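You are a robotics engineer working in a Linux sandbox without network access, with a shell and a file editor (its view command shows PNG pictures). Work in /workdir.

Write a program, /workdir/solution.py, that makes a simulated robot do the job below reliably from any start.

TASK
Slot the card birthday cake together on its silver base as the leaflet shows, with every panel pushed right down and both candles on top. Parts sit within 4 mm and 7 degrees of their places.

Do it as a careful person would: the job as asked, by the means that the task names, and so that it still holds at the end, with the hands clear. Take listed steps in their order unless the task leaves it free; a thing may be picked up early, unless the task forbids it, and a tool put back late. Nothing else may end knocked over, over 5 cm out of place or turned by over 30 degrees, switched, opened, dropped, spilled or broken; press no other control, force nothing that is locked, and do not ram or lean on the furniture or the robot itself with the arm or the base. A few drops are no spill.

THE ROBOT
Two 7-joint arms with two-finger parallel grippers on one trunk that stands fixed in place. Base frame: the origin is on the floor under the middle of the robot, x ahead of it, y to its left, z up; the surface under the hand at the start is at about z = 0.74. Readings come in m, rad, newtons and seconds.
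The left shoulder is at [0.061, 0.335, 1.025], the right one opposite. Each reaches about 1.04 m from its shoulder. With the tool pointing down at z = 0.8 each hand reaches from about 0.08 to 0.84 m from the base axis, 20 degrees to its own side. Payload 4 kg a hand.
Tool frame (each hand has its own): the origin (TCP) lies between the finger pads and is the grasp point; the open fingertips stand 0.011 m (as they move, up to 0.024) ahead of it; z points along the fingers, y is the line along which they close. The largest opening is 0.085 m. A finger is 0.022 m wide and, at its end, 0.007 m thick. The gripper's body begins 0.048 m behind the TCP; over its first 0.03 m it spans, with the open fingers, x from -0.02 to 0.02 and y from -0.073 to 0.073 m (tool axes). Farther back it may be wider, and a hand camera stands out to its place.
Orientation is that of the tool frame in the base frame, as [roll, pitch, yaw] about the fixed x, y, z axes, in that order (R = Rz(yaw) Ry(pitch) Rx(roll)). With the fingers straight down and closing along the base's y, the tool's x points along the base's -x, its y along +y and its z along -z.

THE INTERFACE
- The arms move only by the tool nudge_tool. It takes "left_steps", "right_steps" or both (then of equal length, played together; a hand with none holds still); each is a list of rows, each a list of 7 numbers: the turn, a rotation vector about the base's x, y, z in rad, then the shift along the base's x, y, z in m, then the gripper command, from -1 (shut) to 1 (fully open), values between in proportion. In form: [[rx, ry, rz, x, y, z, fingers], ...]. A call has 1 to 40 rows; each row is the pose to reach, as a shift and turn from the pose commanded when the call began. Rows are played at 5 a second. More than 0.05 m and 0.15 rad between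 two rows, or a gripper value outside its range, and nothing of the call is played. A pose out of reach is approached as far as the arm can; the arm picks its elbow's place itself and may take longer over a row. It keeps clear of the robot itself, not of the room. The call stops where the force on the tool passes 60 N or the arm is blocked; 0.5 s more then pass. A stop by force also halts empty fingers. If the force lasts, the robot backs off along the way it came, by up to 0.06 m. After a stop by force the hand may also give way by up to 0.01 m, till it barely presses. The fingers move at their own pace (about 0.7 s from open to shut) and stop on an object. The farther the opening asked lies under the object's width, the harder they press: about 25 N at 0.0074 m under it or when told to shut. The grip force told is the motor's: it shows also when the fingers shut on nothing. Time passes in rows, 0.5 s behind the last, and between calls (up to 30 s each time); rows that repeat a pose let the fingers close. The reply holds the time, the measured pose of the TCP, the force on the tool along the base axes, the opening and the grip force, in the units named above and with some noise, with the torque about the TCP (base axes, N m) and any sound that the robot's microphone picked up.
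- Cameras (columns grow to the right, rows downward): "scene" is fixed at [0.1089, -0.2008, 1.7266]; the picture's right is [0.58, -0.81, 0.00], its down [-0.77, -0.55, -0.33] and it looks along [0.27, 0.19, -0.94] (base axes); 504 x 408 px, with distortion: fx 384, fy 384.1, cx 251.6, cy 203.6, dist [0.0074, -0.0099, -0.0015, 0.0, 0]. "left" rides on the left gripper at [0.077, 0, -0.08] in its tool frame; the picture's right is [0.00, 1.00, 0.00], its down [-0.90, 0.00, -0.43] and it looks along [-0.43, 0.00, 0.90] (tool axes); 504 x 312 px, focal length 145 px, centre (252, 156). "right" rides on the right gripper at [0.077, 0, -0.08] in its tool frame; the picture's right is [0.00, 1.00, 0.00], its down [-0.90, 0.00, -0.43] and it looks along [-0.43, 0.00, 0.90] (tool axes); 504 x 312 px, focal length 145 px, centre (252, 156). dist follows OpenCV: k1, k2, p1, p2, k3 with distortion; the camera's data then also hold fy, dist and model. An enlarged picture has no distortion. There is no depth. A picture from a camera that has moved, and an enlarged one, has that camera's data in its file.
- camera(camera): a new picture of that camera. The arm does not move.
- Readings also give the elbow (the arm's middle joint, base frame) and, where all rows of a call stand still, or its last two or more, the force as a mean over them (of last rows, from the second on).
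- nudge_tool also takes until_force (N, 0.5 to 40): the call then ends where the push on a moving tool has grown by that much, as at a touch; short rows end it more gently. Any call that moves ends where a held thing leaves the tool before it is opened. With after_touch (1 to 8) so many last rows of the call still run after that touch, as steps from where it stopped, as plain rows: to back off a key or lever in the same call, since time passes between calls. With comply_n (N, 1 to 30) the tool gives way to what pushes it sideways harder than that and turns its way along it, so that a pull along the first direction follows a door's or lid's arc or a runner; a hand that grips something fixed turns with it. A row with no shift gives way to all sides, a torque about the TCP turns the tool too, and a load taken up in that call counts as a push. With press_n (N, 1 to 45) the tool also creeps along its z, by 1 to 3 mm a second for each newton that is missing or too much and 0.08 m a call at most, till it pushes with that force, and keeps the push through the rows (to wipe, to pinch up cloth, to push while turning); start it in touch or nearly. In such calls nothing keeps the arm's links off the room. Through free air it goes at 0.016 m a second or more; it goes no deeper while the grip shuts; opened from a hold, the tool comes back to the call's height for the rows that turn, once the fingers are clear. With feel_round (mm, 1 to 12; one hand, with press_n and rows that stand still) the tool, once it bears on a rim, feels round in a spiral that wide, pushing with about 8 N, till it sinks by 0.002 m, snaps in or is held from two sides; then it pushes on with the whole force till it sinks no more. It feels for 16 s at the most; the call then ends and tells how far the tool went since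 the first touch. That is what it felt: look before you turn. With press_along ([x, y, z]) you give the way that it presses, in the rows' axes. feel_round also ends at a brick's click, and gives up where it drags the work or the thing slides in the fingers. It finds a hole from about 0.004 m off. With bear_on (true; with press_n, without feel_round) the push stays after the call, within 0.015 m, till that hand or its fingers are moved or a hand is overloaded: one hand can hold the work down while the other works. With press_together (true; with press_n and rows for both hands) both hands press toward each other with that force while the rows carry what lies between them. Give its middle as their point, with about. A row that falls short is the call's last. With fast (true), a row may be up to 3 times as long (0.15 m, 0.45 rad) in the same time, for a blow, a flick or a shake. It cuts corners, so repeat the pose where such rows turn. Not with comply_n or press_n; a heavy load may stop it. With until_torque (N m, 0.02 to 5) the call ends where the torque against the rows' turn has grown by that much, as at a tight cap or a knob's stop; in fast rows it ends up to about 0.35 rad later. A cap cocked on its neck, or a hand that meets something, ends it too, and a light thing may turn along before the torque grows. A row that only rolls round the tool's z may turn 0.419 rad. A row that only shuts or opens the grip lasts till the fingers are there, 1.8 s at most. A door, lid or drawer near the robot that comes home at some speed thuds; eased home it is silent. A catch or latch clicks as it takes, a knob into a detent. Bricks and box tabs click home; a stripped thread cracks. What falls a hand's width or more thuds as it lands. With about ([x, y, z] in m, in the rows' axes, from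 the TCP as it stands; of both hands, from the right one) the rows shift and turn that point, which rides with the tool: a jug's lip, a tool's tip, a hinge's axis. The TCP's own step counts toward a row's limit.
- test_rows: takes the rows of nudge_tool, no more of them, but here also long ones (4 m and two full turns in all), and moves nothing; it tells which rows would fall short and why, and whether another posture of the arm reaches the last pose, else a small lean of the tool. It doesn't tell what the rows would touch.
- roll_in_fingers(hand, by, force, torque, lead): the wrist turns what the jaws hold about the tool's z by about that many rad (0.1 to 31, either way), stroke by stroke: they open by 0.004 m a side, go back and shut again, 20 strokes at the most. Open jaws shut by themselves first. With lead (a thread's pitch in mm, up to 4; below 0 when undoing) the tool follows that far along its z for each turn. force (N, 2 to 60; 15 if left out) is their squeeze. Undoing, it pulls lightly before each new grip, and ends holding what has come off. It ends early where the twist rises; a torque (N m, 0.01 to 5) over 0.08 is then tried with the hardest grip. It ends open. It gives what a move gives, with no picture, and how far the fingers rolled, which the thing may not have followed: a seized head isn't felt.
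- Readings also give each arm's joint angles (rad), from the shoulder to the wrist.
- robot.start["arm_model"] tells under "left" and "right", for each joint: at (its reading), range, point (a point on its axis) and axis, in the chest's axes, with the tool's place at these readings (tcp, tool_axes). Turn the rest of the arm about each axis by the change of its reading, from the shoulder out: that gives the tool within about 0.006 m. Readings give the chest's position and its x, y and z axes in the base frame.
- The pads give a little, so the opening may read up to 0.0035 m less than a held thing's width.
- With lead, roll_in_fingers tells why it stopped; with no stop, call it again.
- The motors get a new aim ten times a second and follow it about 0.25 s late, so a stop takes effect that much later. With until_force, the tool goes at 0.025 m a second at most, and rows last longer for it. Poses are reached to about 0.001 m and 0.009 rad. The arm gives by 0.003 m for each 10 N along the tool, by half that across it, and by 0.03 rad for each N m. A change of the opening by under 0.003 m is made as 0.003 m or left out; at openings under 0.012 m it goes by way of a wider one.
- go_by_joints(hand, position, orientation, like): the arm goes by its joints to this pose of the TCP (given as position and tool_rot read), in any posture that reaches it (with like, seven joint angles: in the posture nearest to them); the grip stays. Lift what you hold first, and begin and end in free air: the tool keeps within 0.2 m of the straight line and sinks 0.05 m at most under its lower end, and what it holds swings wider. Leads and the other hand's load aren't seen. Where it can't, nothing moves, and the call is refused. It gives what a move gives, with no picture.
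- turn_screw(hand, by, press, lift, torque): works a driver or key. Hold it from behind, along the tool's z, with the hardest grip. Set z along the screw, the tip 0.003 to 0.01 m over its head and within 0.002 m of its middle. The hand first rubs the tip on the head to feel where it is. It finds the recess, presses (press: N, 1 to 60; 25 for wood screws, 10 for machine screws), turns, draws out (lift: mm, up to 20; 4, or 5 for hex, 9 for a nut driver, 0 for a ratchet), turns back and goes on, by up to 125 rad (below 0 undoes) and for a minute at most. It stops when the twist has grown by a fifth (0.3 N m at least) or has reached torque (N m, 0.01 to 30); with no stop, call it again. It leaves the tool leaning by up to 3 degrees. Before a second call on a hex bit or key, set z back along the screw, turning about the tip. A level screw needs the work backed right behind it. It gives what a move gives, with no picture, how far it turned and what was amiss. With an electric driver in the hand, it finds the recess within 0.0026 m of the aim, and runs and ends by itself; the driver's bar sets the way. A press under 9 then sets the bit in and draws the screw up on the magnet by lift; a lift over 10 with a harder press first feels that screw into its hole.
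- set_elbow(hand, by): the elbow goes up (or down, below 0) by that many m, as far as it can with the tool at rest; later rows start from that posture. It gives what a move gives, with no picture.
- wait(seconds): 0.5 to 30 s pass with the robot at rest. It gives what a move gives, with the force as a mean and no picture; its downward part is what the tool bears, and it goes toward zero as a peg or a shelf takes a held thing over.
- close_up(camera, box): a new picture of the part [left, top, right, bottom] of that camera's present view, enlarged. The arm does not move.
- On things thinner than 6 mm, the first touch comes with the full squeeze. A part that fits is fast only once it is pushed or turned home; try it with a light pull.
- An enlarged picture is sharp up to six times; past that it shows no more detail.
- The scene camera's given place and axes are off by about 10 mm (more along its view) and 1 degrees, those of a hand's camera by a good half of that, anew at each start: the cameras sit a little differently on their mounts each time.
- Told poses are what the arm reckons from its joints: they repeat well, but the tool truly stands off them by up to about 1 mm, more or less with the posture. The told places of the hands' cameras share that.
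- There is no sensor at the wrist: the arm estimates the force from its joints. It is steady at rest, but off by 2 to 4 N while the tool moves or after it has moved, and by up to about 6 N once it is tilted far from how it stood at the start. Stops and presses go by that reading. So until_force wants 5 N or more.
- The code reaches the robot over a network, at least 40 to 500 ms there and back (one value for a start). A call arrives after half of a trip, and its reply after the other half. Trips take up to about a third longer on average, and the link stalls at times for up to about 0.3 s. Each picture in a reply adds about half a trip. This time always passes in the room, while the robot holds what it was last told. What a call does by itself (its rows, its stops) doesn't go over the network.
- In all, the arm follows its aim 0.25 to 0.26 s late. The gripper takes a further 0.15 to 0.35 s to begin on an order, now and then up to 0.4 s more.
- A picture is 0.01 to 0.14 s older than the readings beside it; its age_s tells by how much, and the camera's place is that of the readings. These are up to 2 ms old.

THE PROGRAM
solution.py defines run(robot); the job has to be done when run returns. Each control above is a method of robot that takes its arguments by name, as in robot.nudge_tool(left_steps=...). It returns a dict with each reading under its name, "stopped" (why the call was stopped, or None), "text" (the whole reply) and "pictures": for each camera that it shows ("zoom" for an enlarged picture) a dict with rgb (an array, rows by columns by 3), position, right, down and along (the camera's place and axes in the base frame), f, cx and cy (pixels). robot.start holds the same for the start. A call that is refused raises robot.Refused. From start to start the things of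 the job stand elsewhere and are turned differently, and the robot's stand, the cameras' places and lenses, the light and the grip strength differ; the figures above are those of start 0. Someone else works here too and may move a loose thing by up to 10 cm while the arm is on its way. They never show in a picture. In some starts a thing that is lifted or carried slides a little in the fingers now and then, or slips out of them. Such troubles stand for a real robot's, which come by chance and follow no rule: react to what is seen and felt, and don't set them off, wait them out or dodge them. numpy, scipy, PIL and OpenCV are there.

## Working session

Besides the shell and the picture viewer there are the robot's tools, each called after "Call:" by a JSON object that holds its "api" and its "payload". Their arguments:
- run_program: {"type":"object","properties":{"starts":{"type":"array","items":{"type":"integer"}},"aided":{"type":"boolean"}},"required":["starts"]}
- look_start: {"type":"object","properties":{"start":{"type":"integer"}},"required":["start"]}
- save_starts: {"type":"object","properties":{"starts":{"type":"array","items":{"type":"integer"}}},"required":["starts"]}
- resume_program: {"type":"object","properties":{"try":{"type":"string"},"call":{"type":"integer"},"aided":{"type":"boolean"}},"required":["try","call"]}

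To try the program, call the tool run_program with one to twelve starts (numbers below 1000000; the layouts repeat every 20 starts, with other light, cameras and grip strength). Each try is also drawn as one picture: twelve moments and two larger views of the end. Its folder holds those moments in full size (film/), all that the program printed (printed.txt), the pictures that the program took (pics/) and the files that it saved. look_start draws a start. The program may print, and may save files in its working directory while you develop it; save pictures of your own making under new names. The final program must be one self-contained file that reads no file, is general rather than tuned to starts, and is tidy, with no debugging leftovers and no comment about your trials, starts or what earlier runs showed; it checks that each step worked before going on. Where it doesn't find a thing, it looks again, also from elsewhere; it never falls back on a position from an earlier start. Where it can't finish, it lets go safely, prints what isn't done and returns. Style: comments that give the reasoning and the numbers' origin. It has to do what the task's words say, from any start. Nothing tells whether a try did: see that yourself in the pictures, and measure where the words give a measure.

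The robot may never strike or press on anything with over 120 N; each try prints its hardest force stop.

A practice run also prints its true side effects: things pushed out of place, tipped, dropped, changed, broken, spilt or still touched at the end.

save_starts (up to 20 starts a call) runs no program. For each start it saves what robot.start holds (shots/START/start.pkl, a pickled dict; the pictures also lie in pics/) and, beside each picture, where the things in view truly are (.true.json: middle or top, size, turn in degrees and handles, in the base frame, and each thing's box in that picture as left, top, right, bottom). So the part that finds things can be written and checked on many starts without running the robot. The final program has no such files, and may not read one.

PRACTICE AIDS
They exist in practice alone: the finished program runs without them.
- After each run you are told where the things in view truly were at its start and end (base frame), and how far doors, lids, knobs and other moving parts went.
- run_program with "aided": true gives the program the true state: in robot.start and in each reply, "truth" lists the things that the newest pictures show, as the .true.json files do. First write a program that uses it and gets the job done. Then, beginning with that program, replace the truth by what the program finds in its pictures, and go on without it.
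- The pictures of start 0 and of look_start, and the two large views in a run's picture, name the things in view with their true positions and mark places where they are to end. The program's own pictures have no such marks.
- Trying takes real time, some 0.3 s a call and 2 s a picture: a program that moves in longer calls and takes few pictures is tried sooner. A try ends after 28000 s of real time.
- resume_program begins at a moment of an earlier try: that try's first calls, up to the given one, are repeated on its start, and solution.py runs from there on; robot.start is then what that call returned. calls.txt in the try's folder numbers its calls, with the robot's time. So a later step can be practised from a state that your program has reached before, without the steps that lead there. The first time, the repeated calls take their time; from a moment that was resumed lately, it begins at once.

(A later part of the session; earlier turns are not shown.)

```bash
cd /workdir && wc -l src/*.py && cat src/a_head.py src/b_see.py
```

```text
  204 src/a_head.py
  219 src/b_see.py
  258 src/c_parts.py
  136 src/d_hand.py
  162 src/e_push.py
  634 src/f_job.py
 1613 total
"""Slot the card birthday cake together on its silver base.

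The leaflet's order: the five pink panels go into the base's slots, tallest first; the five
cream panels go crosswise into the pink ones; the two candles go on the tall pink panel.

The slots leave 0.3 mm a side, far less than the cameras are mounted to, so each hand's camera
is first calibrated on the base. Then, part by part, one hand finds and takes the part, the
other hand's camera measures how it lies in the fingers, and the first hand feels it into its
place and pushes it down till the height shows that it is home.

Lengths are in m and angles in rad. Sizes of the kit were measured in close-up pictures.
"""
import itertools
from contextlib import suppress
from dataclasses import dataclass

import cv2
import numpy as np
from scipy import ndimage
from scipy.optimize import least_squares
from scipy.spatial import cKDTree
from scipy.spatial.transform import Rotation

MM = 0.001
QUARTER = np.pi / 2
X, Y, Z = np.eye(3)


class Trouble(Exception):
    """A step did not work."""


class Slipped(Trouble):
    """The part is not in the fingers."""


# ---------------------------------------------------------------------------------- geometry

def length(vector):
    return np.linalg.norm(vector, axis=-1)


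def turn(vector):
    return Rotation.from_rotvec(vector).as_matrix()


def turn_between(R_from, R_to):
    return Rotation.from_matrix(R_to @ R_from.T).as_rotvec()


class Pose:
    """A rigid frame: its origin p and its axes, the columns of R. Calling it maps points."""

    def __init__(self, p=(0, 0, 0), R=np.eye(3)):
        self.p, self.R = np.array(p, float), np.array(R, float)

    def __mul__(self, other):
        return Pose(self(other.p), self.R @ other.R)

    def __call__(self, points):
        return np.asarray(points) @ self.R.T + self.p

    def inverse(self):
        return Pose(-self.p @ self.R, self.R.T)

    def shifted(self, by):
        return Pose(self.p + by, self.R)

    def at_height(self, z):
        return self.shifted(Z * (z - self.p[2]))

    def varied(self, change):
        """This frame shifted by change[:3] and turned by change[3:], both in its own axes."""
        return self * Pose(change[:3], turn(change[3:]))

    @property
    def yaw(self):
        return np.arctan2(self.R[1, 0], self.R[0, 0])


def upright(p, yaw=0.0):
    return Pose(p, turn(Z * yaw))


def nearest_yaw(yaw, wanted):
    """The parts look the same after half a turn: the equal yaw that is nearest to the wanted."""
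    return yaw + np.pi * round((wanted - yaw) / np.pi)


def grid(centre, half, step):
    """A level square of points round the centre; its rows go along x, its columns along y."""
    count = round(half / step)
    ticks = np.arange(-count, count + 1) * step
    return np.asarray(centre) + ticks[:, None, None] * X + ticks[None, :, None] * Y


def flat(points):
    """Points seen from above, as complex numbers: multiplying turns them."""
    return points[..., 0] + 1j * points[..., 1]


def unflat(spots):
    return np.stack([spots.real, spots.imag, 0 * spots.real], axis=-1)


def corners(low, high):
    return np.array(list(itertools.product(*zip(low, high))))


# ----------------------------------------------------------------------------------- the kit
# The base's frame lies in the middle of its top, with the slots along its y. A part's frame
# has x along the card and z up; it lies in the middle of the edge that the part stands on
# (a pink panel's tab reaches below it).

TABLE = 0.74
BOARD_THICKNESS = 10 * MM
BASE_RADIUS, BASE_THICKNESS = 85 * MM, 12 * MM
SLOTS = np.array([0, 30, -30, 58, -58]) * MM      # in the leaflet's order; slits lie alike
SLOT_LENGTH, SLOT_WIDTH = 50.8 * MM, 2.6 * MM
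CARD = 2 * MM
TAB, TAB_WIDTH = 9 * MM, 50 * MM
HOLDER, HOLDER_DEPTH = 12 * MM, 22 * MM           # the blocks that the parts wait in

TIER_TOPS = np.array([34, 62, 88]) * MM
DOT_HEIGHTS = np.array([15.5, 43.5, 69.5]) * MM
DOT_RADIUS = 1.35 * MM
ICING = 8.5 * MM                                  # the printed band along each tier's top
# Width and number of printed dots of each tier, from the bottom up.
TALL = ((148 * MM, 14), (102 * MM, 10), (50 * MM, 5))
MEDIUM = ((135.3 * MM, 13), (82.5 * MM, 8))
LOW = ((91.9 * MM, 9),)

CANDLE_WIDTH, CANDLE_HEIGHT = 16 * MM, 54 * MM
CANDLE_BODY = 41 * MM                             # the teal part, under the flame
NOTCH_OFFSET, NOTCH_SEAT = 15 * MM, 73 * MM       # where a candle's foot ends on the tall pink
NOTCH_CATCH = 7 * MM

# How far off a part may be, along the card and across it, and still find its way in (measured
# by trying: tabs and slits have slanted corners, but the base's slots have none).
PLAY = {"pink": (2 * MM, 0.6 * MM), "cream": (2.5 * MM, 1.3 * MM), "teal": (1.6 * MM, MM)}


@dataclass(eq=False)
class Part:
    name: str
    colour: str
    tiers: tuple
    width: float
    height: float
    tab: float
    place: Pose          # where it belongs, in the base's frame
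    catch: float         # how far over that place it first meets its slot
    release: float       # how far over that place the fingers let go
    grip_along: float    # the fingers' place along the card
    grip_depth: float    # how far the fingertips reach down from its top

    def box(self, margin):
        """Corners of a box round the part, in its own frame."""
        half = self.width / 2 + margin
        return corners([-half, -margin, -self.tab - margin], [half, margin, self.height + margin])

    def holder(self):
        """Points all over the top of the block that it waits in."""
        points = grid(Z * (HOLDER - self.tab), 40 * MM, MM)
        return points[(abs(points[..., 0]) < self.width / 2 + 6 * MM)
                      & (abs(points[..., 1]) < HOLDER_DEPTH / 2)]

    def outline(self):
        """Points round the part's edge, 2 mm apart; their mean is near its centre of mass."""
        widths = [width for width, _ in self.tiers] or [self.width]
        levels = [0, *TIER_TOPS[:len(widths) - 1], self.height]
        side = [(TAB_WIDTH / 2, 0, -self.tab), (TAB_WIDTH / 2, 0, 0)] if self.tab else []
        side += [(width / 2, 0, z) for k, width in enumerate(widths) for z in levels[k:k + 2]]
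        ring = np.array(side + [(-x, y, z) for x, y, z in side[::-1]] + side[:1])
        return np.vstack([np.linspace(a, b, round(length(b - a) / (2 * MM)), endpoint=False)
                          for a, b in zip(ring, ring[1:])])


def leaflet():
    """The twelve parts in the order of the leaflet's steps.

    The fingers' knuckles begin 39 mm behind the tips and must stay over the next panel, which
    is up to 28 mm taller. So a panel is let go a little high, and then pushed down. A cream
    panel is held 15 mm off its middle, where the 22 mm wide fingers pass between two pink ones.
    A candle is held by its body, and let go just short of its seat: a push would bend the pink
    panel, which springs back and tips the candles.
    """
    sizes = [("tall", TALL)] + 2 * [("medium", MEDIUM)] + 2 * [("low", LOW)]
    pinks, creams = [], []
    for (size, tiers), offset in zip(sizes, SLOTS):
        width, height = tiers[0][0], TIER_TOPS[len(tiers) - 1]
        pinks.append(Part(f"{size} pink panel", "pink", tiers, width, height, TAB,
                          upright(X * offset, QUARTER), catch=TAB, release=4 * MM,
                          grip_along=0, grip_depth=15 * MM))
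        creams.append(Part(f"{size} cream panel", "cream", tiers, width, height, 0,
                           upright(Y * offset), catch=height, release=7 * MM,
                           grip_along=15 * MM, grip_depth=17 * MM))
    candles = [Part("candle", "teal", (), CANDLE_WIDTH, CANDLE_HEIGHT, 0,
                    upright([0, side * NOTCH_OFFSET, NOTCH_SEAT]), catch=NOTCH_CATCH,
                    release=1.5 * MM, grip_along=0, grip_depth=26 * MM)
               for side in (-1, 1)]
    return pinks + creams + candles


# ---------------------------------------------------------------------------------- pictures

class View:
    """A picture and the camera that took it; mount is the camera's error on its hand."""

    def __init__(self, picture, mount=Pose()):
        axes = np.array([picture[k] for k in ("right", "down", "along")], float).T
        self.told = Pose(picture["position"], Rotation.from_matrix(axes).as_matrix())
        self.camera = self.told * mount
        self.f = picture["f"]
        self.centre = np.array([picture["cx"], picture["cy"]]) - 0.5    # in pixel indices
        self.rgb = np.asarray(picture["rgb"], np.float32)

    def project(self, points, camera=None):
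        local = (camera or self.camera).inverse()(points)
        return self.centre + self.f * local[..., :2] / np.maximum(local[..., 2:], 1e-6)

    def rays(self, pixels):
        return np.insert((pixels - self.centre) / self.f, 2, 1, axis=-1)

    def onto_plane(self, pixels, point, normal):
        rays = self.rays(pixels) @ self.camera.R.T
        reach = ((point - self.camera.p) @ normal) / (rays @ normal)
        return self.camera.p + rays * reach[..., None]

    def sample(self, channel, points, outside=np.nan):
        """The channel's values where these points show."""
        u, v = np.moveaxis(self.project(points), -1, 0)
        return ndimage.map_coordinates(channel, [v, u], order=1, cval=outside)

    def ratio(self, a, b):
        """Log ratio of two colours, the same in light and shade; the 8 calms dark pixels."""
        a, b = (self.rgb[..., "rgb".index(name)] + 8 for name in (a, b))
        return np.log(a / b)

    def brightness(self):
        """Red light without the gamma, so that a blurred edge lies at half height."""
        return (self.rgb[..., 0] / 255) ** 2.2

    def board(self):
        """1 on the blue board (blue over red: 0.7 and more), 0 on the rest (0.3 and less)."""
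        return ramp(self.ratio("b", "r"), 0.4, 0.65)

    def pink(self):
        """Only the pink card has less green than both red and blue."""
        return ramp(np.minimum(self.ratio("r", "g"), self.ratio("b", "g")), 0.03, 0.13)

    def brown(self):
        """Red over green is 0.5 on the brown icing and about 0 on the cream card."""
        return ramp(self.ratio("r", "g"), 0.15, 0.3) * (1 - self.pink())

    def teal(self):
        """Green over the other two is 0.32 on a candle and 0.03 on the board; flames are red."""
        green = (self.ratio("g", "r") + self.ratio("g", "b")) / 2
        return ramp(green, 0.08, 0.28) * ramp(self.ratio("g", "r"), 0, 0.3)


def ramp(value, low, high):
    return np.clip((value - low) / (high - low), 0, 1)


def fit_pose(pose, misfit, freedom, noise=0.2):
    """Robust fit of misfits in mm; freedom is how far each of the six changes may go (0: not)."""
    free = np.flatnonzero(freedom)
    scale = np.asarray(freedom, float)[free]

    def varied(x):
        change = np.zeros(6)
        change[free] = x * scale
        return pose.varied(change)

    fit = least_squares(lambda x: np.r_[misfit(varied(x)), noise * x], np.zeros(len(free)),
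                        loss="soft_l1", f_scale=noise)
    return varied(fit.x)


@dataclass
class Edges:
    """Edge points of a flat thing (in its own frame) and the pixels where they were seen."""
    view: View
    points: np.ndarray
    normals: np.ndarray
    face: np.ndarray
    pixels: np.ndarray

    def misfit(self, pose, camera=None):
        """How far each edge lies from where the pose puts it, in mm."""
        camera = pose.inverse() * (camera or self.view.camera)
        rays = self.view.rays(self.pixels) @ camera.R.T
        reach = ((self.points - camera.p) @ self.face) / (rays @ self.face)
        seen = camera.p + rays * reach[:, None]
        return ((seen - self.points) * self.normals).sum(axis=1) / MM

    def agreeing(self, pose, within=0.5):
        return (abs(self.misfit(pose)) < within).sum()


def find_edges(view, channel, least, pose, outline, reach):
    """Look along each normal of the outline for the steepest fall, of at least that height."""
    points, normals, face = outline
    steps, step = np.linspace(-reach, reach, 41, retstep=True)
    profiles = view.sample(channel, pose(points[:, None] + normals[:, None] * steps[:, None]))
    blur = max(1.5, 0.4 * MM / step)              # about a pixel
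    fall = ndimage.gaussian_filter1d(profiles, blur, axis=1, order=1, mode="nearest")
    fall *= -blur * np.sqrt(2 * np.pi)            # a sharp step now reads as its height
    seen = np.isfinite(fall).all(axis=1)
    fall = np.nan_to_num(fall)
    best = fall.argmax(axis=1)
    seen &= (best > 0) & (best < len(steps) - 1) & (fall.max(axis=1) > least)
    before, peak, after = (fall[seen, best[seen] + k] for k in (-1, 0, 1))
    offset = steps[best[seen]] + step / 2 * (before - after) / (before - 2 * peak + after - 1e-9)
    pixels = view.project(pose(points[seen] + normals[seen] * offset[:, None]))
    return Edges(view, points[seen], normals[seen], face, pixels)


def fit_outline(view, channel, least, pose, outline, freedom, reaches):
    """Draw the pose onto the outline's edges, searching less widely each time."""
    for reach in reaches:
        edges = find_edges(view, channel, least, pose, outline, reach)
        if len(edges.points) >= 8:
            pose = fit_pose(pose, edges.misfit, freedom)
    return pose, edges


# -------------------------------------------------------------------------- seeing the base

BASE_BOX = corners([-0.1, -0.1, 0], [0.1, 0.1, 0])
BASE_CONTRAST = 0.04      # the shaded silver is still this much brighter than board and slots
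DISC_SCORE = 0.35         # an empty base scores about 0.9, one with panels on it 0.5


def base_outline(slots=()):
    """The rim (120 points) and these slots; normals point from the bright top into the dark."""
    angles = np.linspace(0, 2 * np.pi, 120, endpoint=False)
    normals = list(np.c_[np.cos(angles), np.sin(angles), 0 * angles])
    points = [normal * BASE_RADIUS for normal in normals]
    for x, side in itertools.product(slots, (-1, 1)):
        for y in np.linspace(-0.42, 0.42, 8) * SLOT_LENGTH:
            points.append([x + side * SLOT_WIDTH / 2, y, 0])
            normals.append(-side * X)
        points.append([x, side * SLOT_LENGTH / 2, 0])
        normals.append(-side * Y)
    return np.array(points), np.array(normals), Z


def spot_base(view, near, radius):
    """Middle of the best disc of the base's size with blue board all round it, and its score."""
    step, ring = 2 * MM, 16 * MM
    places = grid(near, radius + BASE_RADIUS + ring, step)
    board = view.sample(view.board(), places, outside=0.5)
    beyond = length(grid([0, 0, 0], BASE_RADIUS + ring, step)) - BASE_RADIUS
    outer, inner = (beyond > step) & (beyond < ring), (beyond < -step) & (beyond > -ring)
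    score = cv2.filter2D(board, -1, (outer / outer.sum() - inner / inner.sum()).astype(np.float32))
    best = np.unravel_index(score.argmax(), score.shape)
    return places[best], score[best]


def slot_yaw(view, base, slots):
    """The turn of the base, from where it is thought to be, at which its slots look darkest."""
    along = np.linspace(-0.4, 0.4, 9) * SLOT_LENGTH
    lines = (slots[:, None, None] * X + along[:, None] * Y).reshape(-1, 3)
    widened = ndimage.minimum_filter(view.brightness(), 5)
    yaws = np.radians(np.arange(-90, 90))
    light = [view.sample(widened, base(lines @ turn(Z * yaw).T), outside=1).mean() for yaw in yaws]
    return yaws[np.argmin(ndimage.gaussian_filter1d(light, 1.5, mode="wrap"))]


def empty_base_edges(view, near):
    """Rim and slots of the empty base in a picture from a camera that is not yet calibrated.

    Such a camera may be 0.02 m and 0.03 rad off, so all six changes are left free.
    """
    light = view.brightness()
    base = upright(spot_base(view, near.p, 0.03)[0], near.yaw)
    base, _ = fit_outline(view, light, BASE_CONTRAST, base, base_outline(),
                          [0.02, 0.02, 0.02, 0.01, 0.01, 0], [20 * MM, 8 * MM, 4 * MM, 2 * MM])
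    base = base.varied([0, 0, 0, 0, 0, slot_yaw(view, base, SLOTS)])
    base, edges = fit_outline(view, light, BASE_CONTRAST, base, base_outline(SLOTS),
                              [0.02, 0.02, 0.02, 0.03, 0.03, 0.03], [2.8 * MM, 1.4 * MM, 1.4 * MM])
    return upright(base.p, base.yaw), edges


def fit_mount(sightings, base):
    """The camera's mount and the level base that explain all the sightings, and the misfits."""
    def poses(x):
        return Pose().varied(x[:6]), base.varied([*x[6:9], 0, 0, x[9]])

    def misfit(x):
        mount, place = poses(x)
        return np.concatenate([edges.misfit(place, edges.view.told * mount) for edges in sightings])

    spread = np.repeat([0.01, 0.02], 3)           # how far mounts are said to be off
    fit = least_squares(lambda x: np.r_[misfit(x), 0.2 * x[:6] / spread], np.zeros(10),
                        loss="soft_l1", f_scale=0.2, x_scale=MM)
    return *poses(fit.x), misfit(fit.x)


def track_base(view, base, slots):
    """The base near its last place, by its rim and its empty slots; None if it isn't there.

    With all panels in, half of the rim's 120 points still show.
    """
    light = view.brightness()
    base, rim = fit_outline(view, light, BASE_CONTRAST, base, base_outline(),
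                            [5 * MM, 5 * MM, 0, 0, 0, 0], [5 * MM, 2 * MM])
    if rim.agreeing(base) < 35:
        return None
    if not len(slots):
        return base
    for turned in (0, slot_yaw(view, base, slots)):
        fitted, edges = fit_outline(view, light, BASE_CONTRAST, base.varied([0, 0, 0, 0, 0, turned]),
                                    base_outline(slots), [2 * MM, 2 * MM, 0, 0, 0, 0.02],
                                    [2 * MM, 1.4 * MM])
        on_slots = length(edges.points) < BASE_RADIUS - MM
        if (abs(edges.misfit(fitted)[on_slots]) < 0.5).sum() > 12 * len(slots):     # of 18 each
            return fitted
    return None
```

```bash
cd /workdir && cat src/c_parts.py src/d_hand.py
```

```text
# -------------------------------------------------------------------------- seeing the parts

def board_area(view, places):
    """Which of a grid's places lie within the outline of the largest blue patch."""
    labels, count = ndimage.label(view.sample(view.board(), places, outside=0) > 0.5)
    if not count:
        raise Trouble("the board is not in view")
    largest = labels == 1 + np.bincount(labels.ravel())[1:].argmax()
    hull = cv2.convexHull(np.argwhere(largest.T))
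    return cv2.fillConvexPoly(np.zeros(labels.shape, np.uint8), hull, 1) > 0


def survey(view, base, part):
    """Rough poses of what may be this part on the board, the likeliest first.

    A candle is a teal patch. A panel is a long patch that is not blue, within the board's
    outline, and pink or not; its length tells its size well enough to sort by.
    """
    step = 1.5 * MM
    level = base.p + Z * (part.height / 2 - BASE_THICKNESS)
    places = grid(level, 0.48, step)
    on_board = ndimage.binary_erosion(board_area(view, places), iterations=4)
    # Whatever is seen through the space over the base belongs to the cake.
    sight = (view.camera.p - places) / (view.camera.p[2] - level[2])
    for height in np.linspace(0, NOTCH_SEAT + CANDLE_HEIGHT, 5):
        passes = places + sight * (base.p[2] + height - level[2])
        on_board &= length(passes[..., :2] - base.p[:2]) > BASE_RADIUS * (1 - 5 * height) + 5 * MM

    thing = view.teal() if part.colour == "teal" else 1 - view.board()
    labels, count = ndimage.label(on_board & (view.sample(thing, places, outside=0) > 0.5),
                                  np.ones((3, 3)))
    pink = view.sample(view.pink(), places, outside=0)
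    found = []
    for label in 1 + np.flatnonzero(np.bincount(labels.ravel())[1:] * step ** 2 > 30 * MM ** 2):
        patch = labels == label
        points = places[patch]
        way = np.linalg.eigh(np.cov(points.T))[1][:, -1]
        along = (points - points.mean(axis=0)) @ way
        middle = points.mean(axis=0) + way * (along.max() + along.min()) / 2
        foot = middle + Z * (part.tab - part.height / 2)
        if part.colour == "teal":
            found.append((-len(points), upright(foot, QUARTER)))
        elif np.ptp(along) > 0.6 * part.width and (pink[patch].mean() > 0.15) == (part.colour == "pink"):
            # Of two alike the farther goes first: that frees the nearer one's face to be seen.
            doubt = abs(np.ptp(along) - part.width) - 0.1 * middle[0]
            found.append((doubt, upright(foot, np.arctan2(way[1], way[0]))))
    return [pose for _, pose in sorted(found, key=lambda entry: entry[0])]


def dot_rows(part):
    """The panel's printed dots, tier by tier, less those that a slit cuts.

    Slits go half way through the height at their place: from above on pink panels, from below
    on cream ones.
    """
    widths = np.array([width for width, _ in part.tiers])
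    slits = SLOTS[abs(SLOTS) < part.width / 2]
    slit_ends = np.array([TIER_TOPS[(widths > 2 * abs(x)).sum() - 1] / 2 for x in slits])
    rows = []
    for (width, count), z in zip(part.tiers, DOT_HEIGHTS):
        cuts = z + DOT_RADIUS > slit_ends if part.colour == "pink" else z - DOT_RADIUS < slit_ends
        xs = (np.arange(count) - (count - 1) / 2) * width / count
        whole = (abs(xs[:, None] - slits[cuts]) > DOT_RADIUS + SLOT_WIDTH / 2).all(axis=1)
        rows.append(xs[whole, None] * X + z * Z)
    return rows


def find_dots(view, distance):
    """Pixels of small red blobs (by the Hessian's determinant), for dots at this distance.

    A dot answers with 0.06 even when it is blurred and seen aslant. The red over green of the
    card is about 0 or more, that of the board's grid, which has the dots' pitch, under -0.3.
    """
    sigma = max(1.0, 0.55 * DOT_RADIUS * view.f / distance)
    red, uu, vv, uv, du, dv = (ndimage.gaussian_filter(view.ratio("r", "g"), sigma, order=order)
                               for order in ((0, 0), (0, 2), (2, 0), (1, 1), (0, 1), (1, 0)))
    det = uu * vv - uv ** 2
    blob = np.sqrt(np.maximum(det, 0)) * sigma ** 2 * (uu < 0)
    peak = (blob == ndimage.maximum_filter(blob, 2 * int(sigma) + 3)) & (blob > 0.03) & (red > -0.1)
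    v, u = np.nonzero(peak)
    to_summit = np.c_[(uv * dv - vv * du)[peak], (uv * du - uu * dv)[peak]] / det[peak][:, None]
    order = np.argsort(-blob[peak])
    return (np.c_[u, v] + to_summit)[order[length(to_summit[order]) < 1.2][:200]]


def match_dots(view, rows, guess, normal, freedom, plausible=None):
    """A panel's pose from these rows of dots, or None. It may have moved square to the normal.

    Any two blobs that lie one pitch apart may be two neighbours in a row. The best few of the
    poses that follow are fitted. Both end dots must show, as a shift by a pitch fits the rest.
    """
    model = np.vstack(rows)
    distance = length(guess(model.mean(axis=0)) - view.camera.p)
    pixels = find_dots(view, distance)
    trials = []
    for row in map(guess, rows):
        along, gaps = row[-1] - row[0], length(np.diff(row, axis=0))
        pitch = gaps.min()
        middles = ((row[1:] + row[:-1]) / 2)[gaps < 1.5 * pitch]
        seen = view.onto_plane(pixels, row[0], normal)
        for i, j in np.argwhere(abs(length(seen[:, None] - seen) - pitch) < 0.07 * pitch):
            way = seen[j] - seen[i]
            R = turn(normal * np.arctan2(np.cross(along, way) @ normal, along @ way))
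            trials += [Pose((seen[i] + seen[j]) / 2 - R @ middle, R) * guess for middle in middles]
    trials = list(filter(plausible, trials))
    if not trials:
        return None
    tree, pixel_mm = cKDTree(pixels), distance / view.f / MM

    def nearest(points):
        """The distance in mm from each point to the nearest blob, and that blob."""
        apart, index = tree.query(view.project(points))
        return apart * pixel_mm, pixels[index]

    doubts = nearest(np.array([pose(model) for pose in trials]))[0].clip(max=2.5).sum(axis=1)
    best, best_share = None, 0.6
    for pose in (trials[k] for k in np.argsort(doubts)[:6]):
        face = model + Y * CARD / 2 * np.sign(pose.inverse()(view.camera.p)[1])
        for limit in (2.5, 1.5, 0.8):
            apart, blobs = nearest(pose(face))
            hit = apart < limit
            pose = fit_pose(pose, lambda p: (view.project(p(face)) - blobs)[hit].ravel() * pixel_mm,
                            freedom, noise=0.1)
        hit = nearest(pose(face))[0] < 0.5
        if hit[0] and hit[len(rows[0]) - 1] and hit.mean() > best_share:
            best, best_share = pose, hit.mean()
    return best


def match_print(view, part, poses):
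    """For each pose, how much of the panel's print shows where it puts it, from 0 to 1.

    Each tier ends in a band of icing: white on the pink card, brown on the cream one.
    """
    heights = np.arange(HOLDER + MM / 2, part.height, MM)
    tier = np.searchsorted(TIER_TOPS, heights)
    along = np.array(part.tiers)[tier, :1] * np.linspace(-0.46, 0.46, 16)
    points = np.array([pose(along[..., None] * X + heights[:, None, None] * Z) for pose in poses])
    icing = TIER_TOPS[tier] - heights < ICING
    pink, brown = view.pink(), view.brown()
    pale = (1 - pink) * (1 - brown) * (1 - view.board())
    card, band = (pink, pale) if part.colour == "pink" else (pale, brown)
    return (view.sample(card, points[:, ~icing], 0).mean(axis=(1, 2))
            * view.sample(band, points[:, icing], 0).mean(axis=(1, 2)))


def candle_outline(camera, low, high):
    """The silhouette of the teal body between two heights, for a camera in the candle's frame."""
    points, normals = [], []
    for side in (-1, 1):
        for z in np.linspace(low + 2 * MM, high - 2 * MM, 14):
            points.append([side * CANDLE_WIDTH / 2, 0, z])
            normals.append(side * X)
        for x in np.linspace(5, 7, 5) * MM:       # beside the slit below and the flame above
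            points.append([side * x, 0, low if low == 0 else high])
            normals.append(-Z if low == 0 else Z)
    points, normals = np.array(points), np.array(normals)
    # Where the camera sees the card's cut edge, the silhouette is that of the far face.
    edge_shows = ((camera - points) * normals).sum(axis=1) > 0
    points[:, 1] = np.where(edge_shows, -1, 1) * np.sign(camera[1]) * CARD / 2
    return points, normals, Y


def match_candle(view, guess, low, high, freedom):
    """The candle's pose from its teal body between two heights, or None.

    A coarse search over the free changes for teal inside the outline and none outside it
    starts the edge fit.
    """
    teal = view.teal()
    outline = points, normals, _ = candle_outline(guess.inverse()(view.camera.p), low, high)
    ticks = [np.linspace(-reach, reach, 15) if reach else [0] for reach in freedom]
    trials = [guess.varied(change) for change in itertools.product(*ticks)]
    inside, outside = (view.sample(teal, np.array([pose(points + normals * by) for pose in trials]), 0)
                       for by in (-2 * MM, 2 * MM))
    pose = trials[(inside - outside).sum(axis=1).argmax()]
    pose, edges = fit_outline(view, teal, 0.3, pose, outline, freedom, [3 * MM, 2 * MM])
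    return pose if edges.agreeing(pose, within=0.8) > 0.7 * len(points) else None


def match_standing(view, part, guess):
    """The pose of the part that stands upright within 0.04 m of the guess, or None."""
    if part.tiers:
        pose = match_dots(view, dot_rows(part), guess, Z, [3 * MM, 3 * MM, MM, 0.02, 0.01, 0.05],
                          lambda trial: length(trial.p - guess.p) < 0.04)
    else:
        places = grid(guess(Z * (HOLDER + CANDLE_BODY) / 2), 0.04, MM)
        teal = ndimage.gaussian_filter(view.sample(view.teal(), places, outside=0), 5)
        middle = Pose(places[np.unravel_index(teal.argmax(), teal.shape)], guess.R)
        pose = match_candle(view, middle.at_height(guess.p[2]), HOLDER + 4 * MM, CANDLE_BODY,
                            [6 * MM, 6 * MM, 0, 0, 0, 1.0])
    # The board's height is known better than the dots tell it.
    return pose and upright(pose(Z * part.height / 2), pose.yaw).at_height(guess.p[2])


def match_held(view, part, guess):
    """The pose of the held part, or None. It can only have slid between the pads' faces."""
    if part.tiers:
        return match_dots(view, dot_rows(part), guess, guess.R[:, 1],
                          [0.01, MM, 0.01, 0.005, 0.1, 0.005],
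                          lambda trial: length(trial.p - guess.p) < 0.04
                          and length(turn_between(guess.R, trial.R)) < 0.4)
    return match_candle(view, guess, 0, CANDLE_HEIGHT - part.grip_depth - 2 * MM,
                        [12 * MM, 0, 12 * MM, 0, 0.3, 0])


def match_fallen(view, part, clutter):
    """The pose of a panel that lies or leans somewhere in the picture, or None.

    Any two blobs may be the ends of its bottom row of dots; the row's length then tells their
    distance. The icing and the other dots tell how the panel is rolled round that row, and it
    can neither reach into what it rests on nor float over it.
    """
    rows, outline, to_row = dot_rows(part), part.outline(), Pose(-Z * DOT_HEIGHTS[0])
    row, board = to_row(rows[0]), Z * clutter.board
    distance = length(view.onto_plane(np.array(view.rgb.shape[1::-1]) / 2, board, Z) - view.camera.p)
    pixels = find_dots(view, distance)
    tree, pixel_mm = cKDTree(pixels), distance / view.f / MM

    def nearest(points):
        apart, index = tree.query(view.project(points))
        return (apart * pixel_mm).clip(max=2).mean(axis=-1), pixels[index]

    # A row that slopes has its ends at different distances: ratios 3 % apart cover 35 degrees.
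    rays = view.onto_plane(pixels, board, Z) - view.camera.p
    first, last = (rays[k, None] for k in np.triu_indices(len(pixels), 1))
    last = last * 1.03 ** np.arange(-10, 11)[:, None]
    nearer = np.ptp(row) / length(last - first).clip(MM)[..., None]
    first, last = view.camera.p + first * nearer, view.camera.p + last * nearer
    lowest = np.minimum(first, last)[..., 2] - clutter.board
    first, last = (end[(lowest > -0.03) & (lowest < 0.09)] for end in (first, last))
    lines = first[:, None] + (last - first)[:, None] * (row[:, :1] / np.ptp(row) + 0.5)
    # Rows inside of what is known to stand there are those of other panels.
    within = clutter.height(lines, 8 * MM) > lines[..., 2].clip(clutter.board + HOLDER) + 5 * MM
    lines = lines[within.mean(axis=1) < 0.8]
    doubts, blobs = nearest(lines)
    order = np.argsort(doubts)[:(doubts < 1.3).sum()]
    # The best slope of each pair is enough.
    _, firsts = np.unique(blobs[order][:, [0, -1]].reshape(-1, 4), axis=0, return_index=True)

    rolls = [Pose(R=turn(X * roll)) * to_row for roll in np.radians(np.arange(0, 360, 2))]
    best, best_score = None, 0.5                  # the right pose scores about 0.8
    for k in order[np.sort(firsts)[:12]]:
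        way = (lines[k, -1] - lines[k, 0]) / np.ptp(row)
        line = upright(lines[k].mean(axis=0), np.angle(flat(way))) * Pose(R=turn(-Y * np.arcsin(way[2])))
        line = fit_pose(line, lambda p: (view.project(p(row)) - blobs[k]).ravel() * pixel_mm,
                        [0.02, 0.02, 0.05, 0, 0.3, 0.05], noise=0.1)
        poses = [line * roll for roll in rolls]
        dots, rims = (np.array([pose(points) for pose in poses]) for points in (np.vstack(rows), outline))
        gaps = rims[..., 2] - clutter.height(rims)
        sunk, afloat = ramp(-gaps, 0, 10 * MM).mean(axis=1), ramp(gaps.min(axis=1), 5 * MM, 40 * MM)
        scores = match_print(view, part, poses) - nearest(dots)[0] / 2 - sunk - afloat
        if scores.max() > best_score:
            best, best_score = poses[scores.argmax()], scores.max()
            match_fallen.score = best_score
    return best


# --------------------------------------------------------------------------------- the hands

SHOULDER = np.array([0.061, 0.335, 1.025])        # the left one
FINGERTIP = 24 * MM                               # shut fingertips ahead of the tool's origin
WRIST = 0.31                                      # the wrist behind it, from the arm's model
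WRIST_NEAR, WRIST_FAR = 0.275, 0.69               # from the shoulder, short of the elbow's stops
WIDE, APPROACH, RELEASE, SHUT = 85 * MM, 22 * MM, 14 * MM, 0.0      # openings
ROW_SHIFT, ROW_TURN, ROWS = 0.048, 0.145, 40      # just within what nudge_tool takes


def pointing_down(p, yaw=0.0, lean=0.0):
    """A tool pose; the lean tips the fingers the way that the camera looks."""
    return Pose(p, turn(Z * yaw) @ turn(-Y * lean) @ np.diag([-1, 1, -1]))


class Hand:
    """One arm with its gripper and camera.

    The last joint is in the middle of its range at a yaw of half a turn, so the hands work
    within about a quarter turn of that. Turning further (towards inward) swings the elbow in,
    away from the room's walls.
    """

    def __init__(self, robot, name):
        self.robot, self.name = robot, name
        self.side = 1 if name == "left" else -1
        self.neutral, self.inward = self.side * 2 * QUARTER, self.side * 3 * QUARTER
        self.shoulder = SHOULDER * [1, self.side, 1]
        self.read(robot.start)
        self.aim = self.pose                      # the pose that rows count from
        self.opening = WIDE
        self.held = None                          # the held part's frame in the tool's
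        self.lens = View(robot.start["pictures"][name])
        self.camera = self.pose.inverse() * self.lens.told
        self.mount = Pose()

    def read(self, reply):
        R = Rotation.from_euler("xyz", reply[self.name + "_tool_rot"]).as_matrix()
        self.pose = Pose(reply[self.name + "_position"], R)
        self.width = reply[self.name + "_width"]

    def check_hold(self):
        if self.held and self.width < CARD / 2:
            self.held = None
            raise Slipped("it slipped out of the fingers")

    def note_hold(self, held):
        """Note where the part lies in the fingers. The pads hold it square and in their middle."""
        self.held = Pose(held.p * [1, 0, 1], turn(np.cross(held.R[:, 1], Y)) @ held.R)

    def reach(self, tool):
        """Distance from the shoulder to the wrist."""
        return length(tool(-Z * WRIST) - self.shoulder)

    def look(self, points=None):
        """A picture, enlarged round the points if there are any."""
        if points is None:
            picture = self.robot.camera(camera=self.name)["pictures"][self.name]
        else:
            size = np.array(self.lens.rgb.shape[1::-1])
            pixels = self.lens.project(points, self.pose * self.camera * self.mount)
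            low = np.clip(pixels.min(axis=0), 0, size - 20)
            high = np.clip(pixels.max(axis=0), low + 20, size)
            box = np.r_[low, high].tolist()
            picture = self.robot.close_up(camera=self.name, box=box)["pictures"]["zoom"]
        return View(picture, self.mount)

    def play(self, poses, **options):
        """Play these poses as rows; returns why the arm stopped, if it did."""
        for first in range(0, len(poses), ROWS):
            chunk = poses[first:first + ROWS]
            rows = np.array([[*turn_between(self.aim.R, pose.R), *(pose.p - self.aim.p),
                              2 * self.opening / WIDE - 1] for pose in chunk])
            reply = self.robot.nudge_tool(**{self.name + "_steps": rows.tolist()}, **options)
            self.read(reply)
            self.aim = self.pose if reply["stopped"] else chunk[-1]
            self.check_hold()
            if reply["stopped"]:
                return reply["stopped"]
        return None

    def way(self, targets, step):
        """Rows along straight legs through the targets, and one more to come to rest."""
        poses = [self.aim]
        for target in targets:
            start = poses[-1]
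            shift, rotation = target.p - start.p, turn_between(start.R, target.R)
            count = int(max(length(shift) / step, length(rotation) / ROW_TURN)) + 1
            poses += [Pose(start.p + shift * share, turn(rotation * share) @ start.R)
                      for share in np.arange(1, count + 1) / count]
        return poses[1:] + poses[-1:]

    def arrive(self, target, stopped):
        """Check that the hand got there; short of its aim, rows count from where it is."""
        off = length(self.pose.p - target.p)
        self.aim = self.pose if stopped or off > 1.5 * MM else target
        if stopped or off > 6 * MM:
            raise Trouble(f"the {self.name} hand did not get there: {stopped or 'out of reach'}")

    def move(self, *targets, step=ROW_SHIFT, opening=None):
        """Go through free air."""
        if opening is not None:
            self.opening = opening
        self.arrive(targets[-1], self.play(self.way(targets, step)))

    def push(self, *targets):
        """Go slowly, and stop at a push of 10 N; returns how far over the last target it ended."""
        self.play(self.way(targets, step=5 * MM), until_force=10)
        return self.pose.p[2] - targets[-1].p[2]

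    def set_fingers(self, opening):
        self.opening = opening
        self.play([self.aim])

    def rise_to(self, z):
        """The pose straight above, as the first leg of a move; no lower than the hand is."""
        return self.aim.at_height(max(z, self.aim.p[2]))

    def swing(self, tool, like):
        """Go there by the joints, into the posture nearest to these joint angles."""
        reply = self.robot.go_by_joints(
            hand=self.name, position=tool.p.tolist(), like=like,
            orientation=Rotation.from_matrix(tool.R).as_euler("xyz").tolist())
        self.read(reply)
        self.arrive(tool, reply["stopped"])
        self.check_hold()

    def unwind(self, p):
        """Go there in a plain elbow-up posture.

        Rows leave the elbow to drift a little with each round trip, till a joint is at its end.
        """
        bearing = np.angle(flat(p - self.shoulder))
        self.swing(pointing_down(p, self.neutral), [-self.side * bearing, 0.3, 0, 1.6, 0, 1.3, 0])
```

```bash
cd /workdir && cat src/e_push.py
```

```text
# ------------------------------------------------------------------- pushing a fallen panel

# Boxes round the shut gripper and its camera, in mm: from and to along the tool's x, half the
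# size along its y, and the height over the fingertips at which each begins.
GRIPPER = [(-11, 11, 11, 0), (-13, 13, 32, 38), (-17, 17, 45, 49), (-25, 25, 60, 68), (25, 100, 25, 85)]
FINGER_X, FINGER_Y = 11 * MM, 7 * MM              # half the size of the shut tips


def hull(boxes):
    """Points all over the boxes' undersides, in the tool's axes from the fingertips."""
    return np.array([(x, y, -z) for low, high, half, z in boxes
                     for x in np.linspace(low, high, (high - low) // 6 + 2)
                     for y in np.linspace(-half, half, half // 3 + 2)]) * MM


class Clutter:
    """A map of how high things are on the table, made of points on them."""
    STEP, HALF = 2 * MM, 0.6

    def __init__(self, board, things):
        self.board = board[0, 2]
        self.corner = flat(board).mean() - self.HALF * (1 + 1j)
        self.heights = np.full([round(2 * self.HALF / self.STEP)] * 2, self.board - BOARD_THICKNESS)
        points = np.vstack([board, *things])
        np.maximum.at(self.heights, self.cells(flat(points)), points[:, 2])
        self.heights = ndimage.grey_closing(self.heights, 2)
        self.inside, self.room = (ndimage.distance_transform_edt(free, self.STEP) for free in
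                                  (self.heights > self.board - MM, self.heights < self.board + MM))

    def cells(self, spots):
        spots = (spots - self.corner) / self.STEP + (0.5 + 0.5j)
        return tuple(part.astype(int).clip(0, len(self.heights) - 1) for part in (spots.real, spots.imag))

    def height(self, points, margin=0.0):
        """The greatest height within the margin round each point."""
        widened = ndimage.maximum_filter(self.heights, 2 * round(margin / self.STEP) + 1)
        return widened[self.cells(flat(points))]

    def floor(self, tips, yaw, boxes):
        """How low the fingertips may go at these spots for these boxes to stay 2 mm clear."""
        points = pointing_down([0, 0, 0], yaw)(hull(boxes)) + unflat(tips)[..., None, :]
        return (self.height(points, 2 * MM) - points[..., 2]).max(axis=-1)


class Berth:
    """Where and how a fallen panel has to lie to be scooped up.

    It lies along the board's near edge, in the gap between the candles' and the panels' holders,
    with one end overhanging. Its top points to the middle and a little outward, which brings
    part of the top tier past the edge while the centre of mass is still on the board.
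    """
    OUTWARD = 0.22

    def __init__(self, board, base, side):
        self.side, self.y = side, base.p[1] + side * 0.167
        self.edge = board[abs(board[:, 1] - self.y) < 0.01, 0].min()
        self.up = -side * 1j * np.exp(-side * 1j * self.OUTWARD)

    def cost(self, middle, up):
        """How far a panel is from here, in m. It is to be turned while still well on the board."""
        askew = abs(np.angle(up / self.up))
        inside = middle.real - self.edge - 13 * MM
        return (0.06 * askew + (abs(middle.imag - self.y) - 15 * MM).clip(0) + 0.5 * inside
                + 1.2 * (0.06 * ramp(askew, 0.2, 0.7) - inside).clip(0))

    def grip(self, part, pose):
        """The point of the top edge that is a finger's width past the board, or None."""
        top, along = pose(Z * part.height), pose.R[:, 0]
        if abs(np.angle(flat(pose.R[:, 2]) / self.up)) > 0.25:
            return None
        offset = (self.edge - FINGER_X - 7 * MM - top[0]) / along[0]
        near = abs(pose(part.outline())[:, 1].mean() - self.y) < 0.03
        return top + along * offset if near and abs(offset) < part.tiers[-1][0] / 2 - 6 * MM else None


@dataclass
class Push:
    cost: float
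    start: Pose          # of the tool
    end: Pose
    on_floor: bool       # the tips have to run on what the panel lies on
    goal: np.ndarray     # where the panel's middle should end


def plan_pinches(part, pose, clutter):
    """Free tool poses round the top edge of a leaning panel, each with the panel's place in it.

    The tool may stand up to 35 degrees steeper than the panel, which swings into line as it is
    lifted. The open fingers take 11 mm more room on each side.
    """
    pose = pose * upright([0, 0, 0], 0 if pose.R[0, 0] < 0 else np.pi)
    boxes = [(low, high, half + 11, z) for low, high, half, z in GRIPPER]
    swept = np.vstack([hull(boxes) - Z * back for back in (0, 0.015, 0.03)])
    end = part.tiers[-1][0] / 2 - FINGER_X
    for steeper, along in itertools.product((0, 0.2, 0.4, 0.6), (0, end, -end)):
        square = pointing_down([along, 0, part.height - 12 * MM])
        tips = pose * square * Pose(R=turn(X * steeper * np.sign(pose.R[2, 1]) * -1))
        points = tips(swept)
        if -tips.R[2, 2] > np.cos(0.5) and (points[:, 2] > clutter.height(points, 4 * MM)).all():
            back = Pose(-Z * FINGERTIP)
            yield tips * back, (square * back).inverse()


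def plan_pushes(part, pose, clutter, berth):
    """Straight pushes with the shut fingers that nothing is in the way of, each at its best length.

    The fingers' narrow sides push, as their rounded backs would climb on the card. They come
    about square to its edges, in lanes 4 mm apart. A push d at r from the centre of mass turns
    a sliding card by (r x d) / (r^2 + its mean squared radius).
    """
    rim = pose(part.outline())[::2]
    middle, up = flat(rim).mean(), flat(pose.R[:, 2])
    ring, step = flat(rim) - middle, 2 * MM
    spread = np.mean(abs(ring) ** 2)
    crowded = clutter.height(rim, 4 * MM) > rim[:, 2] + 5 * MM      # touches something already
    least_inside = clutter.inside[clutter.cells(middle)] - step
    pushes = []
    for angle in np.angle(up) + np.add.outer(np.arange(4) * QUARTER, [-0.25, 0, 0.25]).ravel():
        way, yaw = np.exp(1j * angle), nearest_yaw(angle, np.pi)
        across = (ring / way).imag
        lanes = np.arange(across.min() + 2 * MM, across.max(), 4 * MM)
        each = np.arange(len(lanes))
        # The fingers come down 8 mm behind the panel; from here on, the way is the real axis.
        behind = np.where(abs(across - lanes[:, None]) < FINGER_Y + 4 * MM, (ring / way).real, 1)
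        first = behind.argmin(axis=1)
        tips = behind.min(axis=1) - FINGER_X - 8 * MM + 1j * lanes + step * np.arange(70)[:, None]
        levels = np.maximum.accumulate(clutter.floor(middle + tips * way, yaw, GRIPPER))
        ground = clutter.floor(middle + tips[0] * way, yaw, GRIPPER[:1])
        on_ground = (levels == ground) & (ground < clutter.board + HOLDER + MM)
        edge = rim[first, 2] - levels             # how far up the fingers it is met
        free = (edge < 35 * MM) & (edge > np.where(on_ground, -3 * MM, 8 * MM))

        shift, spin, costs, goals = np.zeros(len(lanes), complex), np.ones(len(lanes), complex), [], []
        for k, tip in enumerate(tips):
            arms = ring / way * spin[:, None]
            ahead = arms + (shift - tip)[:, None]
            depth = np.where(abs(ahead.imag) < FINGER_Y, FINGER_X - ahead.real, 0)
            arm, depth = arms[each, depth.argmax(axis=1)], depth.max(axis=1).clip(0, 2 * step)
            turned = -arm.imag * depth / (spread + abs(arm) ** 2)
            shift, spin = shift + depth - 1j * turned * arm, spin * np.exp(1j * turned)
            centre = middle + shift * way
            cells = clutter.cells(centre[:, None] + ring * spin[:, None])
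            bumps = ((clutter.heights[cells] > rim[:, 2] + 5 * MM) & ~crowded).any(axis=1)
            # The longer the push, the less sure its end: keep farther from the board's edges.
            topples = clutter.inside[clutter.cells(centre)] < np.minimum(
                least_inside, 6 * MM + 0.15 * abs(shift))
            free[k:] &= ~bumps & ~topples & (abs(np.angle(spin)) < 0.9)
            cramped = 1 - ramp(clutter.room[cells], 0, 20 * MM).mean(axis=1)
            costs.append(berth.cost(centre, up * spin) + 0.1 * cramped + 0.05 * k * step)
            goals.append(centre)
            free[k] &= abs(shift) > 2 * MM
        costs = np.where(free, costs, np.inf)
        for lane, k in enumerate(costs.argmin(axis=0)):
            if free[k, lane]:
                on_floor = edge[k, lane] <= 8 * MM
                z = levels[k, lane] + FINGERTIP + (0 if on_floor else 3 * MM)
                start, end = (pointing_down(unflat(spot) + Z * z, yaw)
                              for spot in middle + tips[[0, k], lane] * way)
                pushes.append(Push(costs[k, lane], start, end, on_floor, unflat(goals[k][lane])))
    return pushes
```

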